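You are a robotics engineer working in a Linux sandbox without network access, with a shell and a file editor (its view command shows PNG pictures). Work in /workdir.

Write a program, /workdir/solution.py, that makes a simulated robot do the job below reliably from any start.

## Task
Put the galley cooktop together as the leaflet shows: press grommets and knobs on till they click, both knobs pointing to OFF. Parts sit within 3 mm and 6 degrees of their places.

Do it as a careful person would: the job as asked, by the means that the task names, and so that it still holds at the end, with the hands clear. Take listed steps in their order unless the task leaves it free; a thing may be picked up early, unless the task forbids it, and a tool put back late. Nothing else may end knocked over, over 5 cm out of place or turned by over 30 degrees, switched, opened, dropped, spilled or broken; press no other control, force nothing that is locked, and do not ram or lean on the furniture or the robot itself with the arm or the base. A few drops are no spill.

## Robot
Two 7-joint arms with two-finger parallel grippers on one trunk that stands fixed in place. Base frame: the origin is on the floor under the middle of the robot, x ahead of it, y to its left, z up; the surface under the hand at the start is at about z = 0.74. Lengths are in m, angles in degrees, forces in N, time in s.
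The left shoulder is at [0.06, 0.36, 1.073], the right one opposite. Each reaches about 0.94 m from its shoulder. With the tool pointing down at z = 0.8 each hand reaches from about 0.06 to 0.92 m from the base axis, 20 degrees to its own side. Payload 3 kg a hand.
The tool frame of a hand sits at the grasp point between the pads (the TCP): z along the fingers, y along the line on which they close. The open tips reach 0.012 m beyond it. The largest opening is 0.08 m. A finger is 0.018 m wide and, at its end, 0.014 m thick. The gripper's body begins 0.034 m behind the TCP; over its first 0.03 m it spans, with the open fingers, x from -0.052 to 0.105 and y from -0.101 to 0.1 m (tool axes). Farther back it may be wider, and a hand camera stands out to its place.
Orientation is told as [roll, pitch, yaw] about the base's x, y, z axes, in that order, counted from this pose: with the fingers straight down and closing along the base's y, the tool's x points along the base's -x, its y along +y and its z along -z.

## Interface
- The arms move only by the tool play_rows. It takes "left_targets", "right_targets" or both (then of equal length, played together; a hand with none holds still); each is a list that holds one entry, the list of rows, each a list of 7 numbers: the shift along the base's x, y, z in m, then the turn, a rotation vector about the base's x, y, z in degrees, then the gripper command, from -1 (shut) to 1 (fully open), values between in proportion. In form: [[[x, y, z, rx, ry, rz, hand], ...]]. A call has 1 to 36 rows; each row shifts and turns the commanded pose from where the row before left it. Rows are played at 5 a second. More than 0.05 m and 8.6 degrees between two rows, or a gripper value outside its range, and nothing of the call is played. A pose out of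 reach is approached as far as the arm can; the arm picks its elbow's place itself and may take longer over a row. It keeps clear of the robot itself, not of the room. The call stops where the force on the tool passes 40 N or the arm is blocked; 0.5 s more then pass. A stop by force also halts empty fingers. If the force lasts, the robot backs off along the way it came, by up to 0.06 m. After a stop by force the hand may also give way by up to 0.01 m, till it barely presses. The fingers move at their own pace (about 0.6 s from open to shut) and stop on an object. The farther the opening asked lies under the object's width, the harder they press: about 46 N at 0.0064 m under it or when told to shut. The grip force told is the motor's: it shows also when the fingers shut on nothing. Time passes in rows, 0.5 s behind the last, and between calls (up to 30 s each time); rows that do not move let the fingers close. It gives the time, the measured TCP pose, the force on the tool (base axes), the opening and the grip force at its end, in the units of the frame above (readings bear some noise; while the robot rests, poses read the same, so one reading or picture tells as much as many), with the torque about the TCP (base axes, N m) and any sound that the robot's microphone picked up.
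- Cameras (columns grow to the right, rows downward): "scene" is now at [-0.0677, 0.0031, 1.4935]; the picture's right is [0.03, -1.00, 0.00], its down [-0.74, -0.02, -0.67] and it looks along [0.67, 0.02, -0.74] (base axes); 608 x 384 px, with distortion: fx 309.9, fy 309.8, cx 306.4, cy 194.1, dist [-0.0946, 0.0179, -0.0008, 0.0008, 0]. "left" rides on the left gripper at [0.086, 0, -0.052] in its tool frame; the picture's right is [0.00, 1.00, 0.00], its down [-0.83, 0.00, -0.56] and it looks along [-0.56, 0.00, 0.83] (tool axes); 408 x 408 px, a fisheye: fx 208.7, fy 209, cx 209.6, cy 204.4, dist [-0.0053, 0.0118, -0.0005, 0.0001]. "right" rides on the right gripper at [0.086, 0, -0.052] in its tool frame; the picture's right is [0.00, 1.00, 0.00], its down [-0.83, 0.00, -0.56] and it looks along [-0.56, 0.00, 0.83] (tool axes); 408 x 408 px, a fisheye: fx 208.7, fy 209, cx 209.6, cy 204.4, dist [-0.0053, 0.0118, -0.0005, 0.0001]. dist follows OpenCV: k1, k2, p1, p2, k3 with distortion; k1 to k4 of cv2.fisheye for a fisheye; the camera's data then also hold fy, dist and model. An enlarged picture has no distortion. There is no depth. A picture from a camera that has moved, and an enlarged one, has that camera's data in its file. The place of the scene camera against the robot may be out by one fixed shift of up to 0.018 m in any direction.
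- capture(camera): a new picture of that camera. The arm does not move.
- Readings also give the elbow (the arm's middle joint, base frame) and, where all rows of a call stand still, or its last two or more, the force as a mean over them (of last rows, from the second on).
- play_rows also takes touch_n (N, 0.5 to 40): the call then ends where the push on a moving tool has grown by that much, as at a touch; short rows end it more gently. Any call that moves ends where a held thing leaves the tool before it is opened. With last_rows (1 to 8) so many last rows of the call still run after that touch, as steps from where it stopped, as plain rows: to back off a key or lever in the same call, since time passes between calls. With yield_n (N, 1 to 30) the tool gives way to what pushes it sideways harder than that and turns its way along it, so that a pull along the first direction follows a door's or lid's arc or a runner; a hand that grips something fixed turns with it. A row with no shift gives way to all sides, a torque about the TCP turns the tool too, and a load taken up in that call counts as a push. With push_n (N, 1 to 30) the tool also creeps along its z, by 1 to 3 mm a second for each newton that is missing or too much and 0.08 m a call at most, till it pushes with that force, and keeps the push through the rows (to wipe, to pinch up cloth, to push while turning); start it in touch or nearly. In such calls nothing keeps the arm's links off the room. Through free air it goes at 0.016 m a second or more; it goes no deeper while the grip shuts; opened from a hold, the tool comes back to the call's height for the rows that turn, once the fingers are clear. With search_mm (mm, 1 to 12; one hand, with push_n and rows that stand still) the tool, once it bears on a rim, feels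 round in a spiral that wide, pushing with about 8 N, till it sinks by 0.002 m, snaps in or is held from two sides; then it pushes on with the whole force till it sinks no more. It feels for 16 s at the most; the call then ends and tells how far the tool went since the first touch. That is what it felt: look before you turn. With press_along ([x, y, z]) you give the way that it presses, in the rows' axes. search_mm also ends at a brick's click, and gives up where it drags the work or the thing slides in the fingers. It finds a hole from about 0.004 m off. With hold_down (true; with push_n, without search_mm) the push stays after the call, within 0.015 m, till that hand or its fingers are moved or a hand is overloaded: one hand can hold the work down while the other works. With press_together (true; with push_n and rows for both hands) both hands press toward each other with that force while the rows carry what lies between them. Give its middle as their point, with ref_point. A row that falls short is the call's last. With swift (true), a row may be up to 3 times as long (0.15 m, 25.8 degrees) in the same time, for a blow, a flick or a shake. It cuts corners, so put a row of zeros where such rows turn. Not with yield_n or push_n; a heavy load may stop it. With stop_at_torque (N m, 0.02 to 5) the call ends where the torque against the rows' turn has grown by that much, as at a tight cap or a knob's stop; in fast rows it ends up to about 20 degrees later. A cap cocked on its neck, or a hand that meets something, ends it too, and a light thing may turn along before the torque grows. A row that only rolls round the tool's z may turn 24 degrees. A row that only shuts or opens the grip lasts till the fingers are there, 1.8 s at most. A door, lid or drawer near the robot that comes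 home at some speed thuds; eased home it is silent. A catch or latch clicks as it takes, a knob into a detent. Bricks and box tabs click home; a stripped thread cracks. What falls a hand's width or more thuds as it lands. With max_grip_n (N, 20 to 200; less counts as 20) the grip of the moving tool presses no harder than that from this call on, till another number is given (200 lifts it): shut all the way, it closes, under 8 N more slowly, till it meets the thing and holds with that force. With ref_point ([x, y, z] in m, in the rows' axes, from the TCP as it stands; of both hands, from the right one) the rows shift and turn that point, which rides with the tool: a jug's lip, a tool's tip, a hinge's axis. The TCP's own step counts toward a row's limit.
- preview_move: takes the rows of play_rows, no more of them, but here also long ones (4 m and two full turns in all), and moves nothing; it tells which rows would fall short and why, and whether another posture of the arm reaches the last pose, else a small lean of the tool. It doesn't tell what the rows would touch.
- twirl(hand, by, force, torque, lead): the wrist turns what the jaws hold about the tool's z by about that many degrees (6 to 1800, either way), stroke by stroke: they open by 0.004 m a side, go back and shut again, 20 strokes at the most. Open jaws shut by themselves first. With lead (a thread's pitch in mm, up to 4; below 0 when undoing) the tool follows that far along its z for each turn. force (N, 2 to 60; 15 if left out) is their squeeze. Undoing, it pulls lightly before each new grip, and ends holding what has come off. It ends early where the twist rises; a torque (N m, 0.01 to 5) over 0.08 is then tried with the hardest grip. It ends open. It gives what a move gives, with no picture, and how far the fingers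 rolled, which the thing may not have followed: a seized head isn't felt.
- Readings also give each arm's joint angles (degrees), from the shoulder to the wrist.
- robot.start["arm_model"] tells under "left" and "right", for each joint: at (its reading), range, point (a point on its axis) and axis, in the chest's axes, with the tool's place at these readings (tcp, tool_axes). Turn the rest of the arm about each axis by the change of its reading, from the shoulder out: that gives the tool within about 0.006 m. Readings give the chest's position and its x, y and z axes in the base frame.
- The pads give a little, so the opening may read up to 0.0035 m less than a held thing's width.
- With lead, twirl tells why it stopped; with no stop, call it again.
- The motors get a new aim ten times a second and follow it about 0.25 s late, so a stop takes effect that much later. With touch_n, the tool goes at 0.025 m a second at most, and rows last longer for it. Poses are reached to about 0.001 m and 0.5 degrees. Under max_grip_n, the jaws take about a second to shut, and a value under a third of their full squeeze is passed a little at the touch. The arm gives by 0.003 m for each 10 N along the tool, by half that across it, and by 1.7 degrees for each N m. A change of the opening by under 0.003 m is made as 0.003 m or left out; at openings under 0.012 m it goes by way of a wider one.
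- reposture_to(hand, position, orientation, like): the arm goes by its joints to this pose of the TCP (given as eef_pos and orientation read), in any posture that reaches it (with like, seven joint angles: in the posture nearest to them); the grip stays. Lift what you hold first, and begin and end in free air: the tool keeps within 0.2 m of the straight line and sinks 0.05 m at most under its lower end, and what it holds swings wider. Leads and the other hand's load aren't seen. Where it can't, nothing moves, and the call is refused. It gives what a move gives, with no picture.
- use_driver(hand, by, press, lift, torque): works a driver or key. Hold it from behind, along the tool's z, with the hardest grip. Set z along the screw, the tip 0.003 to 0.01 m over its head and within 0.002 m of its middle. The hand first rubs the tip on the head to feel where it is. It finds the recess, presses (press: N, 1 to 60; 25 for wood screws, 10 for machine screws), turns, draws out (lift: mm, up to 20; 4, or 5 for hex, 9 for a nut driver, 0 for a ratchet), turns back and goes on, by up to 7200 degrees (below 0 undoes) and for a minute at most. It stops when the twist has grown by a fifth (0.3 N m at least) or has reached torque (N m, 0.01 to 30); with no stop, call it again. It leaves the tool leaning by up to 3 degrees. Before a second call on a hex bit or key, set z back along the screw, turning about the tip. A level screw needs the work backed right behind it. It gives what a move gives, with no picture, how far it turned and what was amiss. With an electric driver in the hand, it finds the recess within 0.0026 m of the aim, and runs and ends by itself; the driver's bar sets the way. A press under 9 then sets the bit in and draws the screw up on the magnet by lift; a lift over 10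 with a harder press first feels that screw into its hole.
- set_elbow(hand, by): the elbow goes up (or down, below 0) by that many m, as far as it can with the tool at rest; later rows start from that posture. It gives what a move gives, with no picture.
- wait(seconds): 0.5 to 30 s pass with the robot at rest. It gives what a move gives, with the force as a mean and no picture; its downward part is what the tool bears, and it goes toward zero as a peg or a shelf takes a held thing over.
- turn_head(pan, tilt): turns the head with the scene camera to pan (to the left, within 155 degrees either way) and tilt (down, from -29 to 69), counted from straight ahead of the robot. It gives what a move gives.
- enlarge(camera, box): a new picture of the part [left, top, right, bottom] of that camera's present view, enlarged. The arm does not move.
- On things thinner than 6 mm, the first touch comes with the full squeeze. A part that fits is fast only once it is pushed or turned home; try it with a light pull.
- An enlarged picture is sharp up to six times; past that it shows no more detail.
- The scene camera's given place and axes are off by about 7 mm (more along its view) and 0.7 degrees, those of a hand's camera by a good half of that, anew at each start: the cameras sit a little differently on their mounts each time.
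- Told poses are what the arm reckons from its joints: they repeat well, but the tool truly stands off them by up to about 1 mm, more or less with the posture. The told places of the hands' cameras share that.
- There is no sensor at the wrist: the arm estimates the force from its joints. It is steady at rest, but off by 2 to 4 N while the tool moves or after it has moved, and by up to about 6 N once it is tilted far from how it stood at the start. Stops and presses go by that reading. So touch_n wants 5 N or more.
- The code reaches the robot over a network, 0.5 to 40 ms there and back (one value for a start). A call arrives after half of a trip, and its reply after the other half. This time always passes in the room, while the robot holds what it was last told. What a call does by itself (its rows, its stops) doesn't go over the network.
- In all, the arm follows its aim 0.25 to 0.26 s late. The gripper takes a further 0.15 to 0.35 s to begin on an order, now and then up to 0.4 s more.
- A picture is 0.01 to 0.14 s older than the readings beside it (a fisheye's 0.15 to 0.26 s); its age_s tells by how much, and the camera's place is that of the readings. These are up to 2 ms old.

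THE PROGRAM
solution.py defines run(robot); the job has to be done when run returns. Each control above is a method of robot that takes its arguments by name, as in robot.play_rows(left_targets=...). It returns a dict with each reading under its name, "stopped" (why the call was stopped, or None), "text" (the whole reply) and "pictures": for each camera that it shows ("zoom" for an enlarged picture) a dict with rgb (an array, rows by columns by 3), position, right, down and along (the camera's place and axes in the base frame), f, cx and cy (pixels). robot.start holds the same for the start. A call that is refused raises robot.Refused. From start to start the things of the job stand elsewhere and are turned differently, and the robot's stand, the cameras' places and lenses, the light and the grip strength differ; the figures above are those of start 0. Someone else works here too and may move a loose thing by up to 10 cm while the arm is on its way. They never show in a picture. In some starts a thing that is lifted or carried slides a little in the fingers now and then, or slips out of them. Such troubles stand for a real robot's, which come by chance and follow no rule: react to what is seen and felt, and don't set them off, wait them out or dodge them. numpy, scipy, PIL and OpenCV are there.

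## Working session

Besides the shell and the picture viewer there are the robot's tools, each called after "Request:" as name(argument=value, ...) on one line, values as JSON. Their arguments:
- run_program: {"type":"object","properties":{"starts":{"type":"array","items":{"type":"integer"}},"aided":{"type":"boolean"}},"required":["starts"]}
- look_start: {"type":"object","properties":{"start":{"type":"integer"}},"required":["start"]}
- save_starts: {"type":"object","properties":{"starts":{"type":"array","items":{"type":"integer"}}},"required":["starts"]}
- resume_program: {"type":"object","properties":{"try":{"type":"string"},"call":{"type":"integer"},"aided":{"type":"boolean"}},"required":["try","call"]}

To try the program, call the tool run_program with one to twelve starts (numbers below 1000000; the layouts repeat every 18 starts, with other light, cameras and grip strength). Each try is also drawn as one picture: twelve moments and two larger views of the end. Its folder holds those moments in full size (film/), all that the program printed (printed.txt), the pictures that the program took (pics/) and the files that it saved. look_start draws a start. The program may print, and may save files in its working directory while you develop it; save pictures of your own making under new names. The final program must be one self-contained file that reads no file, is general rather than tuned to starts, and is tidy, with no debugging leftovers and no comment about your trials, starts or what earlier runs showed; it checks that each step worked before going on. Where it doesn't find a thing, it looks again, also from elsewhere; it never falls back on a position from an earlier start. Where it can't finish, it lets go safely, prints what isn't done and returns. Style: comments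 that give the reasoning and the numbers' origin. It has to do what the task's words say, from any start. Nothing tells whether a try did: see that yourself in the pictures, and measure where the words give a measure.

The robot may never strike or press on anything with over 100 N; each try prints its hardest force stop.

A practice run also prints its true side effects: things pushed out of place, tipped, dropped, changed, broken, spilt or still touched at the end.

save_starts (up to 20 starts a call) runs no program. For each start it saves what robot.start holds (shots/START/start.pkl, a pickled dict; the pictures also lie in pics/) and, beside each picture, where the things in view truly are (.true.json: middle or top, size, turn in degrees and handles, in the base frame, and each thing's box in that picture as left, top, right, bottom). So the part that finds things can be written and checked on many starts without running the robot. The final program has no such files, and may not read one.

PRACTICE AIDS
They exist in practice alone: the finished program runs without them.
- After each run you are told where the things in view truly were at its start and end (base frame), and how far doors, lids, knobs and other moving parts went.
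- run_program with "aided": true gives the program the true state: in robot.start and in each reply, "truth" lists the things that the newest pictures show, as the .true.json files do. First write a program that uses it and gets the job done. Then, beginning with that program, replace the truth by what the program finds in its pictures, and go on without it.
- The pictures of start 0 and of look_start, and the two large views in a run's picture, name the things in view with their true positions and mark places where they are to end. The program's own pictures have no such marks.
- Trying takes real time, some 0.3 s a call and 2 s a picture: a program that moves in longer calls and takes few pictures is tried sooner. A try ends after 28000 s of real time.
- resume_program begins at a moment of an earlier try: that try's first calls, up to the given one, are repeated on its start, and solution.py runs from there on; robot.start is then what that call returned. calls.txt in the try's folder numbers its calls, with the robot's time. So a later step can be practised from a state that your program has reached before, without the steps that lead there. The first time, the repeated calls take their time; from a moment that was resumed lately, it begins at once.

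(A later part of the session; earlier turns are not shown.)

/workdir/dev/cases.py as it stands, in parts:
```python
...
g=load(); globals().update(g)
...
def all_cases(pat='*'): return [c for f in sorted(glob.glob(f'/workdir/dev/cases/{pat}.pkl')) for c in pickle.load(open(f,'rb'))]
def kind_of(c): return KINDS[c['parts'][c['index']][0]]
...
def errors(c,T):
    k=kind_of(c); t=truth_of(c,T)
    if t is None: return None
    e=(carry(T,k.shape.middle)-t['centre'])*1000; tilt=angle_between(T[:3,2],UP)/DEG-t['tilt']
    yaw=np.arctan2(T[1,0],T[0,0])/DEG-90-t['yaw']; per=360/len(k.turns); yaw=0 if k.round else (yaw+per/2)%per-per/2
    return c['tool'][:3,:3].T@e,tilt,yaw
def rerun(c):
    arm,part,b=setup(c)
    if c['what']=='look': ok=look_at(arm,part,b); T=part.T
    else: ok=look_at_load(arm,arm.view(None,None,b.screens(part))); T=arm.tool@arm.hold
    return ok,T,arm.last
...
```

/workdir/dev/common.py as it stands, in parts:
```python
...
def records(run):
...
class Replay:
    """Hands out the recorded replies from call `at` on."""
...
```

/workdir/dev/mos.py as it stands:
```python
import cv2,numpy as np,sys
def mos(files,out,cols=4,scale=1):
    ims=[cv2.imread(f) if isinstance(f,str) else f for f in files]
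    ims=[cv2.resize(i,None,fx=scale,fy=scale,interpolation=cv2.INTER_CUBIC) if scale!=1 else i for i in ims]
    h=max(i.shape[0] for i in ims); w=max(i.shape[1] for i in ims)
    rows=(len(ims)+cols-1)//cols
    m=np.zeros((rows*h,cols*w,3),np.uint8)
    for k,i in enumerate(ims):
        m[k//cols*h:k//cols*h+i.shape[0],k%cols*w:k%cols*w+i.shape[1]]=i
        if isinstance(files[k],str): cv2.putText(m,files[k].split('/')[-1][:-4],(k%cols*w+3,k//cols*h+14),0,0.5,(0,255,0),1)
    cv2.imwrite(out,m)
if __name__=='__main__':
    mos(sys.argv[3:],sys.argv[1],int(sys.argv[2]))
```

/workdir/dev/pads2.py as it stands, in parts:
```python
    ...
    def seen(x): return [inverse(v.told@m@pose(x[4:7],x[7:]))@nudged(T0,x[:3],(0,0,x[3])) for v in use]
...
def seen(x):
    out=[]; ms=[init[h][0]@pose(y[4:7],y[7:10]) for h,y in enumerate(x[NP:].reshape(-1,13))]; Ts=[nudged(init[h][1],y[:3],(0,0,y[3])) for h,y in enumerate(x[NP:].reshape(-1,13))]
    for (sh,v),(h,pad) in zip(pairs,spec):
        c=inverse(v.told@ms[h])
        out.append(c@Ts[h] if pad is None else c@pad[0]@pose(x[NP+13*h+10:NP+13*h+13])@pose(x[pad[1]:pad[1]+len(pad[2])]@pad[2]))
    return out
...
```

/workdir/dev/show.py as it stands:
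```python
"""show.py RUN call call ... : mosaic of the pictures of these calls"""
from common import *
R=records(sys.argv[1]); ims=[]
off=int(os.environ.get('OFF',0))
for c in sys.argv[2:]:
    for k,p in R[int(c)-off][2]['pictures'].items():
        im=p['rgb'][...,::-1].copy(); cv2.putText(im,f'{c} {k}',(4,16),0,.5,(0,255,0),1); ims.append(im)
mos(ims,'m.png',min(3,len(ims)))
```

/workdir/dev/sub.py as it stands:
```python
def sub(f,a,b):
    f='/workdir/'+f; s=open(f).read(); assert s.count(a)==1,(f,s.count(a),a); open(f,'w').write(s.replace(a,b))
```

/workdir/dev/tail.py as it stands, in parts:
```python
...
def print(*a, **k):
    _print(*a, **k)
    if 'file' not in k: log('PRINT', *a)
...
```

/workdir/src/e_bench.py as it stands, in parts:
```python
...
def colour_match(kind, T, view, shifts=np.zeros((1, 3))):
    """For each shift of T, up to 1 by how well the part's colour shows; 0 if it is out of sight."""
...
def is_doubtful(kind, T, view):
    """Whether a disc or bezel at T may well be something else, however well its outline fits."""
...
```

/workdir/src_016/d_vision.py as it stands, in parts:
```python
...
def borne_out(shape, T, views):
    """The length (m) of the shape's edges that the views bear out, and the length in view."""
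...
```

```bash
cd /workdir && cat src/d_vision.py src/e_bench.py
```

```text
# ---------------------------------------------------------------------------
# Vision: laying shapes on the edges of a picture
# ---------------------------------------------------------------------------

def camera_pose(picture):
    """The camera's pose as the robot tells it."""
    T = pose(picture["position"])
    axes = np.column_stack([picture["right"], picture["down"], picture["along"]])
    T[:3, :3] = Rotation.from_matrix(axes).as_matrix()
    return T


class View:
    """An enlarged picture (it has no distortion) with its camera's pose."""

    def __init__(self, picture, mount=np.eye(4), screens=()):
        self.rgb = np.asarray(picture["rgb"], np.float32)
        self.size = np.array(self.rgb.shape[1::-1])
        self.f, self.centre = picture["f"], np.array([picture["cx"], picture["cy"]])
        self.told = camera_pose(picture)
        self.camera = self.told @ mount     # mount: how the camera truly sits against the told pose
        self.screens = list(screens)        # (shape, pose) of what may be in the way
        self.tensors, self.maps = {}, {}    # worked out when first needed

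    def pixels(self, seen):
        """Pixels of points given in the camera's frame."""
        return self.centre + self.f * seen[..., :2] / np.maximum(seen[..., 2:], 1e-3)

    def project(self, points):
        return self.pixels(carry(inverse(self.camera), points))

    def point_at(self, pixels, height):
        """Where the pixels' rays meet the level plane at this height."""
        rays = (pixels - self.centre) / self.f @ self.camera[:3, :2].T + self.camera[:3, 2]
        return self.camera[:3, 3] + rays * (height - self.camera[2, 3]) / np.minimum(rays[..., 2:], -1e-3)

    def scale_at(self, point):
        """Pixels per metre."""
        return self.f / max(carry(inverse(self.camera), point)[2], 0.02)

    def shows(self, seen):
        """Whether points, given in the camera's frame, are in the picture and not screened."""
        pixels = self.pixels(seen)
        shown = np.all((pixels > 2) & (pixels < self.size - 3), axis=-1) & (seen[:, 2] > 0.02)
        rays = unit(seen)
        for screen, T in self.screens:
            to_screen = inverse(T) @ self.camera
            middle = carry(inverse(to_screen), screen.middle)
            near = shown & (np.linalg.norm(np.cross(rays, middle), axis=1) < screen.radius)
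            if near.any():
                shown[near] = ~screen.hides(carry(to_screen, seen[near]), to_screen[:3, 3])
        return shown

    def contrast(self, pixels, normals, blur=1.0):
        """The colour step across edges of these normals, as a share of the brightness there."""
        blur = 1.4 ** round(np.log(max(blur, 1.0)) / np.log(1.4))
        if blur not in self.tensors:
            smooth = cv2.GaussianBlur(self.rgb, (0, 0), blur)
            gx, gy = (cv2.Sobel(smooth, cv2.CV_32F, *order) * (blur / 3.2) for order in ((1, 0), (0, 1)))
            self.tensors[blur] = np.dstack([(gx * gx).mean(2), (gx * gy).mean(2), (gy * gy).mean(2),
                                            cv2.blur(smooth.mean(2), (5, 5)) + 25])
        xx, xy, yy, light = np.moveaxis(
            cv2.remap(self.tensors[blur], pixels.astype(np.float32), None, cv2.INTER_LINEAR), -1, 0)
        nx, ny = normals[:, :1], normals[:, 1:]
        across = np.maximum(nx * nx * xx + 2 * nx * ny * xy + ny * ny * yy, 0)
        step = np.sqrt(across) - 1.5 * np.sqrt(np.maximum(xx + yy - across, 0))
        return np.maximum(step, 0), np.maximum(light, 25)


def outline(shape, view, seen_as):
    """A shape's visible edges: own points, pixels, normals, and the length (m) each stands for.

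    seen_as is the shape's pose in the camera's frame.
    """
    points, ways = shape.edges(inverse(seen_as)[:3, 3])
    seen = carry(seen_as, points)
    pixels = view.pixels(seen)
    tangents = view.pixels(carry(seen_as, points + ways * shape.step)) - pixels
    keep = view.shows(seen)
    lengths = np.minimum(np.linalg.norm(tangents, axis=1) * seen[:, 2] / view.f, shape.step)
    return points[keep], pixels[keep], unit(tangents[keep, ::-1] * [1, -1]), lengths[keep]


def belief(step, light):
    """0 to 1: how surely a colour step is an edge. Grain and shading stay under some 4 %."""
    share = (step / light) ** 2
    return share / (share + 0.05 ** 2)


def nearest_edges(view, pixels, normals, reach):
    """For each pixel, the offset along its normal to the likeliest edge, and the belief in it."""
    offsets = np.linspace(-reach, reach, 21)
    step, light = view.contrast(pixels[:, None] + offsets[:, None] * normals[:, None], normals, reach / 7)
    inner = step[:, 1:-1]
    peak = (inner >= step[:, :-2]) & (inner > step[:, 2:])
    sure = belief(inner, light[:, 1:-1]) * peak
    best = np.argmax(sure * inner ** 0.3 * np.exp(-1.5 * (offsets[1:-1] / reach) ** 2), axis=1)
    row = np.arange(len(pixels))
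    a, b, c = (step[row, best + k] for k in range(3))
    between = np.clip(0.5 * (a - c) / np.minimum(a - 2 * b + c, -1e-6), -0.5, 0.5)
    return offsets[best + 1] + between * reach / 10, sure[row, best]


def settle(pairs, seen_as, spread, reaches):
    """Robust least squares of shapes' edges on pictures' edges.

    pairs are (shape, view). seen_as(x) gives each shape's pose in its camera's frame for the
    unknowns x, which start at zero and are expected within spread. Each round looks for edges
    within the next of reaches (m). Returns x.
    """
    spread = np.array(spread, float)
    x = np.zeros(len(spread))
    for reach in reaches:
        matches = []
        for k, ((shape, view), T) in enumerate(zip(pairs, seen_as(x))):
            points, pixels, normals, lengths = outline(shape, view, T)
            if len(points) < 3:
                continue
            scale = view.f / np.median(carry(T, points)[:, 2])
            window = max(reach * scale, 2.5)
            offsets, sure = nearest_edges(view, pixels, normals, window)
            # Neighbouring points err together: 4 mm of edge count as one measurement.
            noise = max(0.12 * window, 0.08 * MM * scale)
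            matches.append((k, view, points, normals / noise, pixels + offsets[:, None] * normals,
                            sure * lengths / (4 * MM)))
        if not matches:
            break

        def misfit(values):
            poses = seen_as(values)
            return np.concatenate([np.sum((view.pixels(carry(poses[k], points)) - found) * normals, axis=1)
                                   for k, view, points, normals, found, _ in matches])

        weights, errors = np.concatenate([match[-1] for match in matches]), misfit(x)
        slopes = np.column_stack([(misfit(x + 1e-5 * e) - errors) / 1e-5 for e in np.eye(len(x))])
        change = np.zeros(len(x))
        for width in (5, 3, 2, 2):
            trust = weights / (1 + ((errors + slopes @ change) / width) ** 2) ** 2
            change = -np.linalg.solve(slopes.T * trust @ slopes + np.diag(spread ** -2),
                                      slopes.T * trust @ errors + x / spread ** 2)
        x += change
    return x


def fit(shape, T, views, spread, reaches, axes=np.eye(3)):
    """The pose near T that lays the shape on the views' edges.

    spread: how far it may shift along (mm) and turn about (degrees) the given axes.
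    """
    middle = carry(T, shape.middle)
    cameras = [inverse(view.camera) for view in views]

    def moved(x):
        return pose(middle + axes @ x[:3], axes @ x[3:]) @ pose(-middle) @ T

    return moved(settle([(shape, view) for view in views], lambda x: [c @ moved(x) for c in cameras],
                        np.array(spread) * ([MM] * 3 + [DEG] * 3), np.array(reaches) * MM))


def borne_out(shape, T, views):
    """The length (m) of the shape's edges that the views bear out, and the length in view."""
    found = total = 0.0
    for view in views:
        _, pixels, normals, lengths = outline(shape, view, inverse(view.camera) @ T)
        if len(pixels):
            slack = max(0.35 * MM * view.scale_at(carry(T, shape.middle)), 0.9)
            offsets, sure = nearest_edges(view, pixels, normals, 2.5 * slack)
            found += np.sum(lengths * sure * np.exp(-0.5 * (offsets / slack) ** 2))
            total += lengths.sum()
    return found, total


def sweep(shape, T, view, shifts, blur, weights=1.0):
    """The one of the shifts that lays the most edges on the view's, give or take blur (m).

    Returns the length (m) of those edges, less a toll on all that should show, and the shifted T.
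    """
    to_camera = inverse(view.camera)
    points, _, normals, lengths = outline(shape, view, to_camera @ T)
    if len(points) < 3:
        return -np.inf, T
    every = len(points) // 120 + 1          # some hundred points tell enough
    points, normals, lengths = points[::every], normals[::every], lengths[::every] * every
    pixels = view.pixels(carry(to_camera @ T, points)[:, None] + shifts @ to_camera[:3, :3].T)
    step, light = view.contrast(pixels, normals, blur * view.scale_at(carry(T, shape.middle)))
    found = weights * (lengths @ belief(step, light))
    return found.max() - 0.4 * lengths.sum(), nudged(T, shifts[found.argmax()])


def fit_from_afar(shape, T, view, reach, spread, reaches):
    """fit() for a guess that is off by up to reach (m) any way, where other edges would mislead it."""
    across, tries = span(reach, reach / 20), []
    for depth in span(reach, reach / 5):
        shifts = grid(across, across, [depth]) @ view.camera[:3, :3].T
        tries.append(fit(shape, sweep(shape, T, view, shifts, reach / 25)[1], [view], spread, reaches))
    return max(tries, key=lambda T: borne_out(shape, T, [view])[0])


# ---------------------------------------------------------------------------
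# What stands where
# ---------------------------------------------------------------------------

SURE = 0.6                                  # no wrong sighting scores this well; see judge()


class Part:
    """One part as last seen, with the score and merit that judge() gave the sighting."""

    def __init__(self, kind, T, score=0.0, merit=0.0):
        self.kind, self.T, self.score, self.merit = kind, T, score, merit
        self.seat = None                    # the number of its kind's seat, once it is checked there
        self.fast = False                   # whether it has clicked home

    @property
    def middle(self):
        return carry(self.T, self.kind.shape.middle)

    def overlaps(self, other):
        """Whether the two are so close that they must be one and the same thing."""
        sizes = [part.kind.shape.radius for part in (self, other)]
        # Depth is the least sure, so two sightings of a small part may lie 15 mm apart.
        return self.kind.solid == other.kind.solid \
            and np.linalg.norm(self.middle - other.middle) < max(0.45 * sum(sizes), 0.015)


class Bench:
    """The cooktop with its board, the leaflet and the parts, in the base frame."""

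    def __init__(self):
        self.cooktop = self.leaflet = None
        self.parts = []
        self.blanks = []                    # sightings that a close look didn't bear out
        self.riddles = []                   # patches that no part explains: colour, x and y on the cooktop

    def screens(self, without=None):
        return [(part.kind.shape, part.T) for part in self.parts if part is not without]

    def fixtures(self):
        """Shapes and poses of the parts that are in their seats."""
        return [(part.kind.shape, part.T) for part in self.parts if part.seat is not None]

    def open_seats(self, kind):
        taken = [part.seat for part in self.parts if part.kind is kind]
        return [number for number in range(len(kind.seats)) if number not in taken]

    def missing(self, least_score=-np.inf):
        """The kinds of which a part hasn't been found, or not as surely as that."""
        found = [part.kind for part in self.parts if part.score > least_score or part.seat is not None]
        return [kind for kind in KINDS if found.count(kind) < len(kind.seats)]

    def take_in(self, sighting):
        """Add what was seen. Of two sightings at one spot, or too many of a kind, the best count."""
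        if sighting.score < SURE and any(blank.kind is sighting.kind and blank.overlaps(sighting)
                                         for blank in self.blanks):
            return
        loose = [part for part in self.parts if part.seat is None] + [sighting]
        self.parts = [part for part in self.parts if part.seat is not None]
        for part in sorted(loose, key=lambda part: (part.score < SURE, -part.merit)):
            if part.kind in self.missing() and not any(part.overlaps(other) for other in self.parts):
                self.parts.append(part)

    def forget(self, part):
        self.parts.remove(part)
        self.blanks.append(part)

    def shift(self, change):
        """Correct all poses alike."""
        self.cooktop = change @ self.cooktop
        self.leaflet = None if self.leaflet is None else change @ self.leaflet
        for part in self.parts:
            part.T = change @ part.T


class Terrain:
    """The height of all that the hand must keep off, in 1 mm cells of the cooktop's frame."""

    CORNER, CELLS = np.array([-500, -850]), (1100, 1700)

    def __init__(self, bench, parts):
        self.frame = inverse(bench.cooktop)
        # Beyond the area that is searched lie other things; they are taken to be 6 cm high.
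        self.ground = np.full(self.CELLS, TABLE + 60, np.float32)
        for x0, x1, y0, y1, top in ((-500, 600, -640, 640, TABLE), BOARD, RACK, PLATE):
            (i0, j0), (i1, j1) = [(x0, y0), (x1, y1)] - self.CORNER
            self.ground[i0:i1, j0:j1] = top
        self.ground *= MM
        # What a part may rest on: edges are known to 2 mm, and a grommet may stand in the rack.
        self.highest, self.lowest = (grow(self.ground, np.ones((5, 5), np.uint8)) for grow in (cv2.dilate, cv2.erode))
        for hole in RACK_HOLES:
            cv2.circle(self.lowest, (hole - self.CORNER)[::-1], 11, BOARD[-1] * MM, -1)
        heights = self.ground.copy()
        things = [carry(bench.cooktop, COOKTOP.skin), *(carry(part.T, part.kind.shape.skin) for part in parts)]
        if bench.leaflet is not None:
            x, y = grid(np.arange(0, 200, 3), span(210, 3)).T
            things.append(carry(bench.leaflet, np.column_stack([x, y, np.minimum(8 + 1.8 * x, 270)]) * MM))
        points = carry(self.frame, np.vstack(things))
        np.maximum.at(heights, self.cells(points[:, 0], points[:, 1]), points[:, 2])
        # Widened by the berth that the fingers keep (2 mm), and the rest of the hand (9 mm).
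        self.tight = cv2.dilate(heights, np.ones((5, 5), np.uint8))
        self.wide = cv2.dilate(heights, np.ones((19, 19), np.uint8))

    def cells(self, x, y):
        return tuple(np.clip((v / MM - corner).astype(np.int32), 0, count - 1)
                     for v, corner, count in zip((x, y), self.CORNER, self.CELLS))

    def gaps(self, poses, points, heights):
        """For each pose, how far the lowest of the points riding on it stays over the heights."""
        local = (self.frame @ poses).astype(np.float32)
        points = np.column_stack([points, np.ones(len(points))]).astype(np.float32).T
        gaps = np.zeros(len(poses))
        for first in range(0, len(poses), 500):
            x, y, z = (local[first:first + 500, axis] @ points for axis in range(3))
            gaps[first:first + 500] = (z - heights[self.cells(x, y)]).min(1)
        return gaps

    def floor_under(self, point):
        """The base-frame height of the table, board, rack or plate under the point."""
        x, y, _ = carry(self.frame, point[None]).T
        return self.ground[self.cells(x, y)][0] - self.frame[2, 3]


# ---------------------------------------------------------------------------
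# Finding things in pictures
# ---------------------------------------------------------------------------

def search_widely(shape, T, view, reach, degrees):
    """A level thing's pose, from a guess that may be off by reach (m) and by so many degrees."""
    for step, turns in ((0.008, span(degrees, 2.5)), (0.002, span(1.5, 0.75))):
        shifts = grid(span(reach, step), span(reach, step), [0])
        _, T = max((sweep(shape, T @ yawed(turn * DEG), view, shifts, step / 2) for turn in turns),
                   key=lambda result: result[0])
        reach = step
    return T


# The likeness from which a pixel counts toward a patch, round by round. A strict one parts black
# from the shadow beside it; a lax one takes in black that mirrors a lamp.
LIKENESS_LEVELS = (0.5, 0.85, 0.25)


def likeness(view, colour):
    """0 to 1 for each pixel: how well it has the colour. The ratios hold under all colour casts."""
    if colour not in view.maps:
        r, g, b = np.moveaxis(cv2.GaussianBlur(view.rgb, (0, 0), 1) + 6, -1, 0)
        if colour == "red":
            score = np.minimum((r / np.maximum(g, b) - 1.3) / 0.5, (2.1 - g / b) / 0.4)
        elif colour == "gold":
            score = np.minimum((g / b - 1.65) / 0.6, (1.9 - r / g) / 0.3)
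        else:
            # Darker than what surrounds it, and grey: that leaves out shadows on the tan board.
            light = r + g + b
            around = cv2.morphologyEx(cv2.resize(light, None, fx=1 / 8, fy=1 / 8), cv2.MORPH_CLOSE,
                                      np.ones((31, 31), np.uint8))
            around = np.minimum(cv2.resize(around, light.shape[::-1]), np.percentile(light, 65))
            score = np.minimum((0.85 - light / around) / 0.4, (1.9 - r / b) / 0.5)
        view.maps[colour] = np.clip(score, 0, 1)
    return view.maps[colour]


def colour_match(kind, T, view, shifts=np.zeros((1, 3))):
    """For each shift of T, up to 1 by how well the part's colour shows; 0 if it is out of sight."""
    to_camera = inverse(view.camera)
    seen = carry(to_camera @ T, kind.marked)
    facing = ~kind.shape.hides(kind.marked, inverse(to_camera @ T)[:3, 3])
    shown = facing & view.shows(seen)
    if not facing.any():
        return np.full(len(shifts), 0.8)    # its mark is turned away, and proves nothing
    if shown.sum() < 0.3 * facing.sum():
        return np.zeros(len(shifts))
    pixels = view.pixels(seen[shown][:, None] + shifts @ to_camera[:3, :3].T).astype(np.float32)
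    colour = cv2.remap(likeness(view, kind.colour), pixels, None, cv2.INTER_LINEAR)
    if kind.colour == "dark":
        # Glossy black that mirrors a lamp looks lighter than the shaded board, but never golden.
        colour = np.maximum(colour, 0.29 * (1 - cv2.remap(likeness(view, "gold"), pixels, None, cv2.INTER_LINEAR)))
    return 0.3 + 0.7 * np.minimum(colour / 0.35, 1).mean(0)


def is_doubtful(kind, T, view):
    """Whether a disc or bezel at T may well be something else, however well its outline fits."""
    if kind.holed is None:
        return False
    seen_as = inverse(view.camera) @ T @ pose(UP * kind.height)
    slant = angle_between(inverse(seen_as)[:3, 3], UP) / DEG
    if abs(slant - 90) < 12:
        return True                         # edge on, it looks like any strip of shadow
    _, pixels, normals, _ = outline(BEZEL_HOLE, view, seen_as)
    if len(pixels) < 12 or slant > 90:
        return False
    # The belief in a hole's edge is under 0.2 on a disc's glossy top, and over 0.4 on a bezel.
    _, sure = nearest_edges(view, pixels, normals, max(0.002 * view.scale_at(T[:3, 3]), 2.5))
    return (sure.mean() > 0.33) != kind.holed


def judge(kind, T, view):
    """How well the view bears out a part at T.

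    The score is over 0 for a likely sighting and over 1 for a certain one. The merit, the length
    (m) of edge beyond what a likely sighting needs, decides between rival explanations.
    """
    found, total = borne_out(kind.shape, T, [view])
    if is_doubtful(kind, T, view):
        found /= 2
    likely, certain = kind.clarity
    merit = found * colour_match(kind, T, view)[0] - likely * total
    return (merit / total / (certain - likely), merit) if total else (-np.inf, -np.inf)


def recognise(kind, view, pixel, floor, reach, guess=None):
    """The best pose for a part that stands on the floor (a height) within reach (m) of a pixel.

    Returns (score, merit, pose), as judge() rates it.
    """
    detail = 1 / view.scale_at(view.point_at(pixel, floor))
    step = max(reach / 12, 1.5 * detail)
    shifts = grid(span(reach, step), span(reach, step), [0])
    reaches = np.maximum(np.array([2, 1.5, 1.5, 1, 1, 0.6]) * max(step / MM, 1.2), 0.8)
    best = (-np.inf, -np.inf, None)
    for stances in kind.stances if guess is None else [[guess], *kind.stances]:
        tries = []
        for stance in stances:
            T = pose(-stance[:3, :3] @ kind.shape.middle - stance[:3, 3]) @ stance
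            T = pose(view.point_at(pixel, floor - carry(T, kind.shape.skin)[:, 2].min())) @ T
            tries.append(sweep(kind.shape, T, view, shifts, step / 2, colour_match(kind, T, view, shifts)))
        for _, T in sorted(tries, key=lambda result: -result[0])[:4]:
            T = fit(kind.shape, T, [view], [6, 6, 6, 15, 15, 15], reaches)
            best = max(best, (*judge(kind, T, view), T), key=lambda result: result[1])
        if best[0] > 1:
            break
    return best


def squared_up(kind, T):
    """T with a round part's y axis level: the line across which a leaning part is best pinched."""
    if not kind.round:
        return T
    x, y, z = T[:3, 2]
    tilt, bearing = np.arctan2(np.hypot(x, y), z), np.arctan2(y, x)
    if np.hypot(x, y) < np.sin(5 * DEG):
        tilt, bearing = (0 if z > 0 else np.pi), 0
    return pose(carry(T, kind.shape.middle), (0, 0, bearing)) @ pose(turn=(0, tilt, 0)) @ pose(-kind.shape.middle)


def grounded(kind, T, view, terrain):
    """T slid along the line of sight till the part rests: from afar its size tells little of depth."""
    ray = T[:3, 3] - view.camera[:3, 3]
    slides = span(0.03, 0.001)              # as shares of the distance, which its size gives to 1 %
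    poses = np.array([nudged(T, ray * slide) for slide in slides])
    afloat, sunk = (terrain.gaps(poses, kind.shape.skin, heights) for heights in (terrain.highest, terrain.lowest))
    # A part may rest on another one; then no slide brings it down, and it stays as it was seen.
    misfit = np.minimum(((np.maximum(afloat, 0) + np.minimum(sunk, 0)) / 0.001) ** 2, 6)
    best = np.argmin(misfit + (slides / 0.012) ** 2)
    return raised(poses[best], np.clip(-sunk[best], 0, 0.001))


def silhouette(view, points, border):
    """A mask of the convex outline round the points, with a border in pixels."""
    mask = np.zeros(view.size[::-1], np.uint8)
    hull = cv2.convexHull(np.clip(view.project(points), -5000, 5000).astype(np.int32))
    cv2.fillConvexPoly(mask, hull, 1)
    cv2.polylines(mask, [hull], True, 1, 2 * int(border) + 1)
    return mask > 0


def spot_parts(view, bench, terrain, least_likeness):
    """Add the view's parts to the bench: each patch of a part's colour is tried as each such kind."""
    cooktop, table = bench.cooktop, bench.cooktop[2, 3] + TABLE * MM
    per_mm = view.scale_at(view.point_at(view.size / 2, table)) * MM
    # The area searched: the board, and as far round it as things may lie or be moved.
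    pixels = np.dstack(np.meshgrid(*map(np.arange, view.size)))
    x, y, _ = np.moveaxis(carry(terrain.frame, view.point_at(pixels, table)), -1, 0)
    unexplained = (x > -0.185) & (x < 0.3) & (abs(y) < 0.62)
    # Dark, but no parts: the gap under the plate's front edge, and the leaflet's print.
    unexplained &= ~silhouette(view, carry(cooktop, grid((-0.125, -0.105), (-0.17, 0.17), (-0.045, 0))), 0)
    if bench.leaflet is not None:
        unexplained &= ~silhouette(view, carry(bench.leaflet, LEAFLET.points), 4 * per_mm)
    for part in bench.parts:
        if part.score > SURE and part.seat is None:
            unexplained &= ~cover(view, part, 3 * per_mm)

    # Colour, whether solid or of wire, and the least patch (mm2): the knob's stripe has 35.
    for colour, solid, least in (("red", True, 14), ("gold", True, 300), ("dark", True, 250), ("dark", False, 600)):
        kinds = [kind for kind in KINDS if kind.colour == colour and kind.solid == solid]
        mask = (likeness(view, colour) > least_likeness) & unexplained
        # A dropped part may lie on a seated one, so these hide only their own colour. A bare
        # burner is round and grey, like a disc.
        for part in bench.parts:
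            if part.seat is not None and part.kind.colour == colour:
                mask &= ~cover(view, part, 3 * per_mm)
        for crown in CROWNS if colour == "dark" else ():
            if bench.open_seats(crown):
                burner = ring(0, 0, 0.005, crown.grips[0].width / 2)
                mask &= ~silhouette(view, carry(cooktop @ crown.seats[0], burner), 6 * per_mm)
        if colour != "red" and solid:
            disc = cv2.getStructuringElement(cv2.MORPH_ELLIPSE, (int(8 * per_mm) | 1,) * 2)
            mask = cv2.morphologyEx(mask.astype(np.uint8), cv2.MORPH_OPEN, disc) > 0
        for _ in range(20):
            labels, count = ndimage.label(mask & unexplained)
            areas = np.bincount(labels.ravel())[1:] / per_mm ** 2
            if not count or areas.max() < least or not set(kinds) & set(bench.missing(SURE)):
                break
            patch = labels == areas.argmax() + 1
            mask &= ~patch
            middle = pixels[patch].mean(0)
            # A part that the picture's edge cuts is whole in the next picture; wire spreads wide.
            if min(*middle, *(view.size - middle)) < 22 * per_mm \
                    or not solid and min(cv2.minAreaRect(pixels[patch].astype(np.float32))[1]) < 30 * per_mm:
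                continue
            part = explain_patch(kinds, view, middle, bench, terrain)
            if part is None:
                bench.riddles.append((colour, carry(terrain.frame, view.point_at(middle, table + 0.02))[:2]))
                continue
            bench.take_in(part)
            covered = cover(view, part, 3 * per_mm)
            unexplained &= ~covered
            if covered[patch].mean() > 0.1:
                mask |= patch               # what is left of it may be a neighbour


def cover(view, part, border):
    """A mask of the pixels that a part takes up, with a border in pixels."""
    points = carry(part.T, part.kind.shape.skin)
    if part.kind.solid:
        return silhouette(view, points, border)
    mask = np.zeros(view.size[::-1], np.uint8)
    for pixel in np.clip(view.project(points), -5000, 5000).astype(int):
        cv2.circle(mask, pixel, int(border) + 1, 1, -1)
    return mask > 0


def explain_patch(kinds, view, pixel, bench, terrain):
    """The part that best explains a patch of colour, if any does."""
    plate = bench.cooktop[2, 3]
    board = plate + (BOARD[-1] - 3) * MM    # and the table, 9 mm lower
    on_plate = bool(terrain.floor_under(view.point_at(pixel, plate + 0.005)) > plate - 0.001)
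    best = None
    for kind in kinds:
        # A pan support that is seen against the plate may still have feet on the board.
        for floor in [plate] * on_plate + [board] * (not on_plate or not kind.solid):
            score, merit, T = recognise(kind, view, pixel, floor, min(0.9 * kind.shape.radius, 0.07))
            if -0.7 < score < 1:
                # The coarse search may have taken a shadow's edge for the part's; a finer one follows.
                finer = recognise(kind, view, view.project(carry(T, kind.shape.middle)), floor, 0.012, guess=T)
                score, merit, T = max((score, merit, T), finer, key=lambda result: result[1])
            if merit > (0 if best is None else best.merit):
                T = grounded(kind, T, view, terrain)
                if not kind.solid or terrain.gaps(T[None], kind.shape.skin, terrain.lowest)[0] > -0.012:
                    best = Part(kind, squared_up(kind, T), score, merit)
    return best
```

View /workdir/dev/m.png

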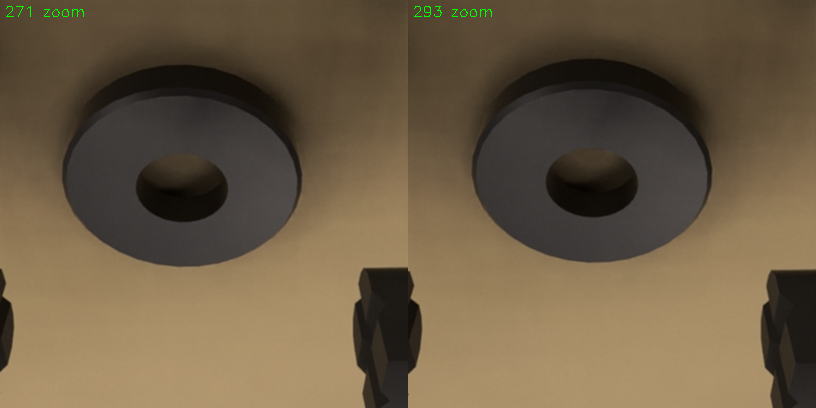

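```bash
cd /workdir/dev && cat > rr.py <<'E'
"""rr.py RUN FROM TO : readings of calls"""
from common import *
R=records(sys.argv[1])
for c in range(int(sys.argv[2]),int(sys.argv[3])+1):
    n,kw,r=R[c]
    if n!='play_rows': print(c,n); continue
    s='left' if 'left_targets' in kw else 'right'
    rows=np.array(kw[s+'_targets'][0])
    print(c,s,len(rows),'sum',(rows[:,:3].sum(0)*1000).round(1).tolist(),'g',round((rows[-1,6]+1)*40,1),{k:v for k,v in kw.items() if 'targets' not in k},'t',r['clock'],(np.array(r[s+'_eef_pos'])*1000).round(1).tolist(),r[s+'_orientation'],'F',r[s+'_contact_force'],'w',r[s+'_gripper_width'],r[s+'_grasp_force'],str(r['stopped'])[:100])
E
python rr.py 017_start49 270 278; python rr.py 017_start49 292 299; python rr.py 017_start38 212 220
```

```text
270 right 17 sum [108.7, 442.0, -306.8] g 54.0 {} t 329.2 [468.9, -278.2, 793.0] [-0.1, -0.2, 30.0] F [1.7, -0.8, 0.3] w 0.0536 0.0 None
271 enlarge
272 preview_move
273 preview_move
274 right 2 sum [0.3, 0.3, -10.3] g 54.0 {} t 330.4 [468.9, -278.3, 782.0] [0.1, 0.3, 30.0] F [-0.1, -1.5, 1.1] w 0.0536 0.0 None
275 right 5 sum [0.3, 0.4, -19.3] g 54.0 {'touch_n': 7} t 331.9 [469.8, -277.3, 763.1] [-0.1, -0.1, 30.0] F [-0.3, -0.2, 2.6] w 0.0536 0.0 None
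276 right 2 sum [0.0, 0.0, 0.0] g 0.0 {} t 333.0 [469.9, -277.7, 763.3] [-0.1, -0.1, 30.0] F [1.5, 1.8, 0.8] w 0.0525 0.1 stopped in row 1 (right hand): the force on the tool passed its limit at 40 N (the readings are from
277 right 2 sum [0.0, 0.0, 0.0] g 62.5 {} t 334.3 [469.8, -277.8, 763.2] [-0.1, -0.1, 30.0] F [-0.4, -1.7, 0.7] w 0.0626 0.0 None
278 right 3 sum [-0.0, 0.0, 30.0] g 62.5 {} t 335.4 [469.6, -277.6, 792.9] [-0.1, -0.1, 30.0] F [0.2, -1.4, 2.1] w 0.0626 0.1 None
292 right 17 sum [109.0, 443.0, -306.9] g 54.0 {} t 360.6 [468.6, -277.1, 793.1] [-0.1, 0.1, 29.9] F [1.1, -1.2, 3.0] w 0.0536 0.1 None
293 enlarge
294 preview_move
295 preview_move
296 right 2 sum [-1.3, -0.1, -10.4] g 54.0 {} t 361.7 [467.7, -277.2, 783.1] [-0.1, 0.1, 29.9] F [0.0, -1.3, 2.2] w 0.0536 0.1 None
297 right 6 sum [-0.4, -0.0, -20.4] g 54.0 {'touch_n': 7} t 363.4 [467.3, -277.4, 761.8] [-0.1, 0.1, 30.4] F [1.8, 0.1, -0.4] w 0.0536 0.0 None
298 right 2 sum [0.0, 0.0, 0.0] g 0.0 {} t 365.3 [467.3, -277.3, 762.2] [-0.1, 0.1, 30.4] F [0.8, -1.2, 1.9] w 0.0428 42.9 None
299 preview_move
212 left 2 sum [0.4, -1.2, -10.4] g 16.0 {} t 235.2 [563.0, 421.2, 817.9] [0.0, -0.1, 28.4] F [0.0, 0.1, 0.8] w 0.016 0.1 None
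213 left 5 sum [0.4, -0.8, -19.5] g 16.0 {'touch_n': 7} t 236.7 [563.4, 419.6, 798.9] [-0.2, 0.4, 28.7] F [0.7, -1.4, -0.5] w 0.016 0.1 None
214 left 2 sum [0.0, 0.0, 0.0] g 0.0 {} t 238.0 [563.4, 419.9, 799.0] [-0.1, 0.4, 28.7] F [-0.1, -1.0, 0.4] w 0.0053 36.7 None
215 preview_move
216 left 20 sum [-71.0, -342.7, 71.5] g 0.0 {} t 242.5 [493.1, 77.2, 869.6] [-0.2, 0.0, -89.7] F [0.8, -0.7, -2.0] w 0.0053 37.2 None
217 enlarge
218 left 36 sum [0.0, 0.0, -142.1] g 0.0 {'touch_n': 7} t 244.6 [493.5, 77.1, 855.5] [-0.2, 0.1, -89.6] F [0.6, -0.8, -1.8] w 0.0053 37.6 stopped in row 6 (left hand): the force on the tool changed by as much as was asked; the commanded p
219 left 2 sum [0.0, 0.0, 0.0] g 16.0 {} t 245.7 [493.4, 77.2, 855.6] [-0.2, 0.1, -90.1] F [0.0, -0.1, -0.6] w 0.0163 0.0 None
220 left 3 sum [0.1, -0.0, 30.0] g 16.0 {} t 246.8 [492.9, 77.2, 886.0] [-0.1, 0.0, -90.1] F [1.6, -0.5, -2.0] w 0.0163 0.1 None
```

```bash
cd /workdir/dev && python show.py 017_start38 217 243 264 && cp m.png m1.png && python show.py 017_start50 188 207 225 && python - <<'E'
import cv2,numpy as np
cv2.imwrite('m.png',np.vstack([cv2.imread('m1.png'),cv2.imread('m.png')]))
E
cat cases.py | head -60
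```

```text
from common import *
g=load(); globals().update(g)
np.set_printoptions(suppress=True,precision=1,linewidth=200)
def all_cases(pat='*'): return [c for f in sorted(glob.glob(f'/workdir/dev/cases/{pat}.pkl')) for c in pickle.load(open(f,'rb'))]
def kind_of(c): return KINDS[c['parts'][c['index']][0]]
class FakeArm:
    def __init__(s,c,bench):
        s.c,s.tool,s.width,s.mount,s.hold,s.side=c,c['tool'],c['width'],c['mount'],c['hold'],c['side']; s.load=bench.parts[c['index']] if c['what']!='look' else None; s.k=0; s.grip=min(kind_of(c).grips,key=lambda g:abs(g.width-c['width']))
    def view(s,point=None,radius=None,screens=()):
        p=s.c['pics'][s.k]; s.k+=1; s.last=View(dict(p,rgb=cv2.imdecode(p['rgb'],1)),s.mount,[(hand_screen(s.width),s.tool),*screens]); return s.last
def setup(c):
    b=Bench(); b.cooktop,b.leaflet=c['cooktop'],c['leaflet']
    for k,T,seat in c['parts']: p=Part(KINDS[k],T); p.seat=seat; b.parts.append(p)
    return FakeArm(c,b),b.parts[c['index']],b
def truth_of(c,T):
    k=kind_of(c); m=carry(T,k.shape.middle); ts=[t for t in c['truth'] if t['name']==k.name]
    return min(ts,key=lambda t:np.linalg.norm(m-t['centre'])) if ts else None
def errors(c,T):
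    k=kind_of(c); t=truth_of(c,T)
    if t is None: return None
    e=(carry(T,k.shape.middle)-t['centre'])*1000; tilt=angle_between(T[:3,2],UP)/DEG-t['tilt']
    yaw=np.arctan2(T[1,0],T[0,0])/DEG-90-t['yaw']; per=360/len(k.turns); yaw=0 if k.round else (yaw+per/2)%per-per/2
    return c['tool'][:3,:3].T@e,tilt,yaw
def rerun(c):
    arm,part,b=setup(c)
    if c['what']=='look': ok=look_at(arm,part,b); T=part.T
    else: ok=look_at_load(arm,arm.view(None,None,b.screens(part))); T=arm.tool@arm.hold
    return ok,T,arm.last
if __name__=='__main__':
    C=all_cases()
    for run in dict.fromkeys(c['run'] for c in C):
        for side in ('left','right'):
            out=f'{run} {side[0]}'
            for what in ('look','load'):
                E=[errors(c,c['result'][1] if what=='look' else c['tool']@c['result'][1]) for c in C if c['run']==run and c['side']==side and c['what']==what and c['result'][0] and abs(c['tool'][2,2])>.95]
                E=np.array([e[0] for e in E if e is not None and np.linalg.norm(e[0])<10])
                if len(E): out+=f'   {what} n={len(E)} mean {E.mean(0)} sd {E.std(0)}'
            print(out)
    for k in KINDS:
        for what in ('look','load'):
            E=[errors(c,c['result'][1] if what=='look' else c['tool']@c['result'][1]) for c in C if kind_of(c) is k and c['what']==what and c['result'][0] and abs(c['tool'][2,2])>.95]
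            E=np.array([[*e[0],e[1],e[2]] for e in E if e is not None and np.linalg.norm(e[0])<10]); print(k.name.ljust(20),what,len(E),'mean',E.mean(0),'sd',E.std(0))
```

View /workdir/dev/m.png

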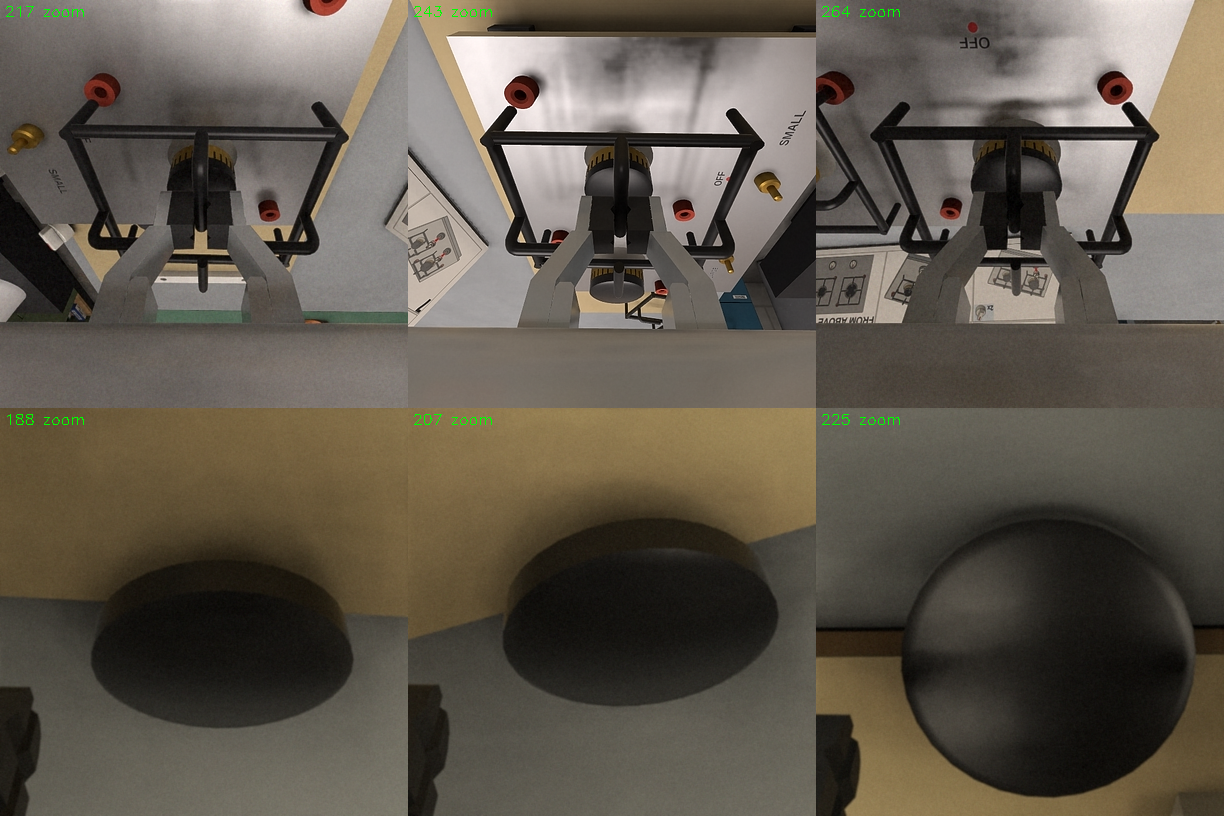

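```bash
cd /workdir/dev && ls && cat common.py && ls cases | tr '\n' ' '
```

```text
L
T
all0.png
all1.png
bench_0.pkl
bench_1.pkl
bench_10.pkl
bench_11.pkl
bench_12.pkl
bench_13.pkl
bench_14.pkl
bench_15.pkl
bench_16.pkl
bench_17.pkl
bench_2.pkl
bench_3.pkl
bench_4.pkl
bench_5.pkl
bench_6.pkl
bench_7.pkl
bench_8.pkl
bench_9.pkl
cal3.pkl
calib.py
cases
cases.py
cmd.py
common.py
crop.py
dims.py
dims2.py
e.py
explib.py
hands.pkl
hands2.pkl
harvest.py
he.py
hm.py
hole.pkl
hole.py
joints.py
k.txt
kit.py
knobs.py
leaf.png
m.png
m1.png
m2.png
mk.png
mos.py
ms.png
o.py
pads.py
pads2.py
parts.png
parts.py
plan.py
probe.py
rows.py
rr.py
s.txt
searches.py
show.py
st.py
sub.py
sup.py
survey.py
survey0.py
survey2.py
sv_0.png
sv_1.png
sv_20.png
sv_21.png
sv_22.png
sv_23.png
sv_24.png
sv_25.png
sv_26.png
sv_27.png
sv_28.png
sv_29.png
sv_30.png
sv_31.png
sv_32.png
sv_33.png
sv_34.png
sv_35.png
sv_36.png
sv_37.png
sv_39.png
sv_41.png
sv_44.png
sv_45.png
sv_46.png
sv_47.png
sv_48.png
sv_53.png
t.py
t1.py
t17.py
t2.py
t3.py
tail.py
track.py
truth.py
import pickle,sys,glob,time
sys.path.insert(0,'/workdir/dev')
from mos import mos
def load(*names):
    g={}
    exec(compile(''.join(open(f).read() for f in sorted(glob.glob('/workdir/src/*.py')) if not names or f.split('/')[-1][0] in names),'src','exec'),g)
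    return g
def draw(g,view,items,scale=2,crop=None):
    import cv2,numpy as np
    im=cv2.resize(view.rgb.astype('u1')[...,::-1],None,fx=scale,fy=scale,interpolation=cv2.INTER_CUBIC)
    for shape,T in items:
        _,px,_,_=g['outline'](shape,view,g['inverse'](view.camera)@T)
        for p in px: cv2.circle(im,tuple(int(round(v*16)) for v in (p+0.5)*scale-0.5),12,(0,255,0),-1,cv2.LINE_AA,4)
    return im
import numpy as np, cv2, os
def records(run):
    out=[]
    with open(f'/workdir/runs/{run}/rec.pkl','rb') as f:
        while True:
            try: n,kw,r=pickle.load(f)
            except EOFError: break
            for p in (r.get('pictures') or {}).values(): p['rgb']=cv2.imdecode(p['rgb'],1)
            out.append((n,kw,r))
    return out
class Replay:
    """Hands out the recorded replies from call `at` on."""
    class Refused(Exception): pass
    def __init__(s,recs,at=0): s.recs,s.n,s.start,s.clock=recs,at,recs[0][2],0
    def __getattr__(s,name):
        def call(**kw):
            s.n+=1; n,k,r=s.recs[s.n]; assert n==name,(s.n,n,name); return r
        return call
def true_things(recs):
    seen={}
    for _,_,r in recs:
        for t in r.get('truth') or []:
            if not any(k[0]==t['name'] and np.linalg.norm(np.subtract(k[1],t['centre']))<.004 for k in seen): seen[(t['name'],tuple(t['centre']))]=t
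    N={'rubber grommet':'grommet','knob bezel':'bezel','cooktop knob':'knob'}
    return [dict(t,name=N.get(t['name'],t['name'])) for t in seen.values()]
SURVEYS=sorted((os.path.basename(d) for d in glob.glob('/workdir/runs/01[012]_start*')),key=lambda r:int(r.split('start')[1]))
013_start20.pkl 014_start36.pkl 014_start39.pkl 014_start41.pkl 014_start44.pkl 014_start45.pkl 014_start48.pkl 014_start53.pkl 
```

```bash
cd /workdir/dev && cat harvest.py; ls /workdir/runs | tr '\n' ' '; du -sh /workdir/runs; df -h /workdir | tail -1
```

```text
"""harvest.py RUN...: replays each advance() of a run with its own solution.py and stores the close looks as cases"""
from common import *
from multiprocessing import Pool
NAMES={'rubber grommet':'grommet','knob bezel':'bezel','cooktop knob':'knob'}
def one(run):
    g={}; exec(compile(open(f'/workdir/runs/{run}/solution.py').read(),'sol','exec'),g); g['log']=lambda *a:None; g['_print']=lambda *a,**k:None
    R=records(run); S=pickle.load(open(f'/workdir/runs/{run}/states.pkl','rb')); K=g['KINDS']; cases=[]; off=g['MODE'].get('call',0)
    def snap(what,job,arm,part,calls,**more):
        pics=[dict(R[c][2]['pictures']['zoom']) for c in calls]
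        for p in pics: p['rgb']=cv2.imencode('.png',p['rgb'])[1]
        b=job.bench
        return dict(what=what,run=run,call=calls[0]+off,pics=pics,truth=[dict(t,name=NAMES.get(t['name'],t['name'])) for c in calls for t in R[c][2].get('truth') or []],side=arm.side,tool=arm.tool,mount=arm.mount,width=arm.width,
            cooktop=b.cooktop,leaflet=b.leaflet,parts=[(K.index(p.kind),p.T,p.seat) for p in b.parts],index=b.parts.index(part),hold=arm.hold,**more)
    la,ll,dr=g['look_at'],g['look_at_load'],g['drift_at']; J=[None]
    def la2(arm,part,*a,**k):
        c=snap('look',J[0],arm,part,[rb.n+1]); cases.append(c); r=la(arm,part,*a,**k); c['result']=(r,part.T); return r
    def ll2(arm,view,*a,**k):
        c=snap('load',J[0],arm,arm.load,[rb.n]); cases.append(c); r=ll(arm,view,*a,**k); c['result']=(r,arm.hold); return r
    def dr2(point,views,bench,*a,**k):
        arm=[a for a in J[0].arms if a.load is not None][0]; c=snap('drift',J[0],arm,arm.load,[rb.n-1,rb.n],point=point); cases.append(c); r=dr(point,views,bench,*a,**k); c['result']=r; return r
    g.update(look_at=la2,look_at_load=ll2,drift_at=dr2)
    for call,st in S.items():
        rb=g['ROBOT']=Replay(R,call-off); J[0]=job=g['restore'](rb,pickle.loads(st))
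        kinds=next(k for k in g['STEPS'] if job.undone(k))
        try: job.advance(kinds)
        except g['Trouble']: pass
        except (AssertionError,IndexError) as e: print(run,call,'diverged',e)
    pickle.dump(cases,open(f'cases/{run}.pkl','wb')); return run,len(cases)
os.makedirs('cases',exist_ok=True)
for r in Pool(2).imap(one,sys.argv[1:]): print(r)
002_start1 003_start3 004_start3 005_start3 006_start3 007_start1 007_start11 007_start12 007_start17 007_start5 007_start9 008_start3 009_start21 009_start22 009_start24 010_start0 010_start1 011_start20 011_start21 011_start22 011_start23 011_start24 011_start25 011_start26 011_start27 012_start28 012_start29 012_start30 012_start31 012_start32 012_start33 012_start34 012_start35 013_start20 014_start36 014_start37 014_start39 014_start41 014_start44 014_start45 014_start48 014_start53 015_start0 015_start1 015_start3 016_start36 016_start37 016_start44 016_start45 016_start46 016_start47 016_start48 016_start53 017_start37 017_start38 017_start40 017_start42 017_start43 017_start49 017_start50 017_start52 1.9G	/workdir/runs
/dev/vda        252G  3.7G   78G   5% /
```

```bash
cd /workdir/dev && export OMP_NUM_THREADS=1 && time python harvest.py $(cd ../runs; ls -d 016_* 017_*) 2>&1 | tail -30
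```

```text
('016_start36', 63)
('016_start37', 17)
('016_start44', 67)
('016_start45', 63)
('016_start46', 65)
('016_start47', 64)
('016_start48', 62)
('016_start53', 64)
('017_start37', 10)
('017_start38', 10)
('017_start40', 12)
('017_start42', 12)
('017_start43', 8)
('017_start49', 8)
('017_start50', 8)
('017_start52', 12)
real	2m59.272s
user	5m41.474s
sys	0m11.090s
```

```bash
cd /workdir/dev && export OMP_NUM_THREADS=1 && python - <<'E'
from sub import sub
sub('dev/harvest.py',"rb=g['ROBOT']=Replay(R,call-off); J[0]","rb=g['ROBOT']=Replay(R,call-off); rb.start=[r for _,_,r in R[:call-off+1] if 'left_eef_pos' in r][-1]; J[0]")
E
time python harvest.py $(cd ../runs; ls -d 017_*) 2>&1 | tail -30
```

```text
('017_start37', 61)
('017_start38', 62)
('017_start40', 56)
('017_start42', 57)
('017_start43', 56)
('017_start49', 58)
('017_start50', 62)
('017_start52', 56)
real	1m49.388s
user	3m24.628s
sys	0m9.213s
```

```bash
cd /workdir/dev && export OMP_NUM_THREADS=1 && cat > low.py <<'E'
"""low.py PATTERN : the close looks with the lowest scores, term by term"""
from cases import *
from multiprocessing import Pool
import cases
C=[c for c in all_cases(sys.argv[1]) if c['what']!='drift']
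J=g['judge']
def one(i):
    c=C[i]; seen=[]
    def j(kind,T,view):
        r=J(kind,T,view); seen.append((r[1],r[0],T,view)); return r
    g['judge']=j
    t=time.process_time(); ok,T,view=rerun(c); t=time.process_time()-t
    k=kind_of(c); m,s,T,view=max(seen,key=lambda x:x[0])
    # also the pose with the most edges borne out
    rs=[(np.divide(*borne_out(k.shape,x[2],[view])),x[2]) for x in seen]; r2,T2=max(rs,key=lambda x:x[0])
    f,tot=borne_out(k.shape,T,[view]); e=errors(c,T); e2=errors(c,T2)
    return s,f"{c['run']} {c['call']} {c['what']} {k.name:18} score {s:.2f} edges {f/tot:.2f} col {colour_match(k,T,view)[0]:.2f} doubt {int(is_doubtful(k,T,view))} err {None if e is None else (e[0].round(1).tolist(),round(e[1]))} | best edges {r2:.2f} col {colour_match(k,T2,view)[0]:.2f} doubt {int(is_doubtful(k,T2,view))} err {None if e2 is None else (e2[0].round(1).tolist(),round(e2[1]))} {t:.1f}s"
out=sorted(Pool(2).map(one,range(len(C))))
print(len(out))
for s,l in out[:int(sys.argv[2]) if len(sys.argv)>2 else 30]: print(l)
E
time python low.py '*' 40
```

```text
/workdir/dev/low.py:15: RuntimeWarning: invalid value encountered in divide
  rs=[(np.divide(*borne_out(k.shape,x[2],[view])),x[2]) for x in seen]; r2,T2=max(rs,key=lambda x:x[0])
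/workdir/dev/low.py:15: RuntimeWarning: invalid value encountered in divide
  rs=[(np.divide(*borne_out(k.shape,x[2],[view])),x[2]) for x in seen]; r2,T2=max(rs,key=lambda x:x[0])
multiprocessing.pool.RemoteTraceback: 
"""
Traceback (most recent call last):
  File "/workdir/dev/low.py", line 17, in one
    return s,f"{c['run']} {c['call']} {c['what']} {k.name:18} score {s:.2f} edges {f/tot:.2f} col {colour_match(k,T,view)[0]:.2f} doubt {int(is_doubtful(k,T,view))} err {None if e is None else (e[0].round(1).tolist(),round(e[1]))} | best edges {r2:.2f} col {colour_match(k,T2,view)[0]:.2f} doubt {int(is_doubtful(k,T2,view))} err {None if e2 is None else (e2[0].round(1).tolist(),round(e2[1]))} {t:.1f}s"
                                                                                   ~^~~~
ZeroDivisionError: float division by zero
"""

The above exception was the direct cause of the following exception:

Traceback (most recent call last):
  File "/workdir/dev/low.py", line 18, in <module>
    out=sorted(Pool(2).map(one,range(len(C))))
               ~~~~~~~~~~~^^^^^^^^^^^^^^^^^^^
ZeroDivisionError: float division by zero

real	3m46.138s
user	7m1.395s
sys	0m11.641s
```

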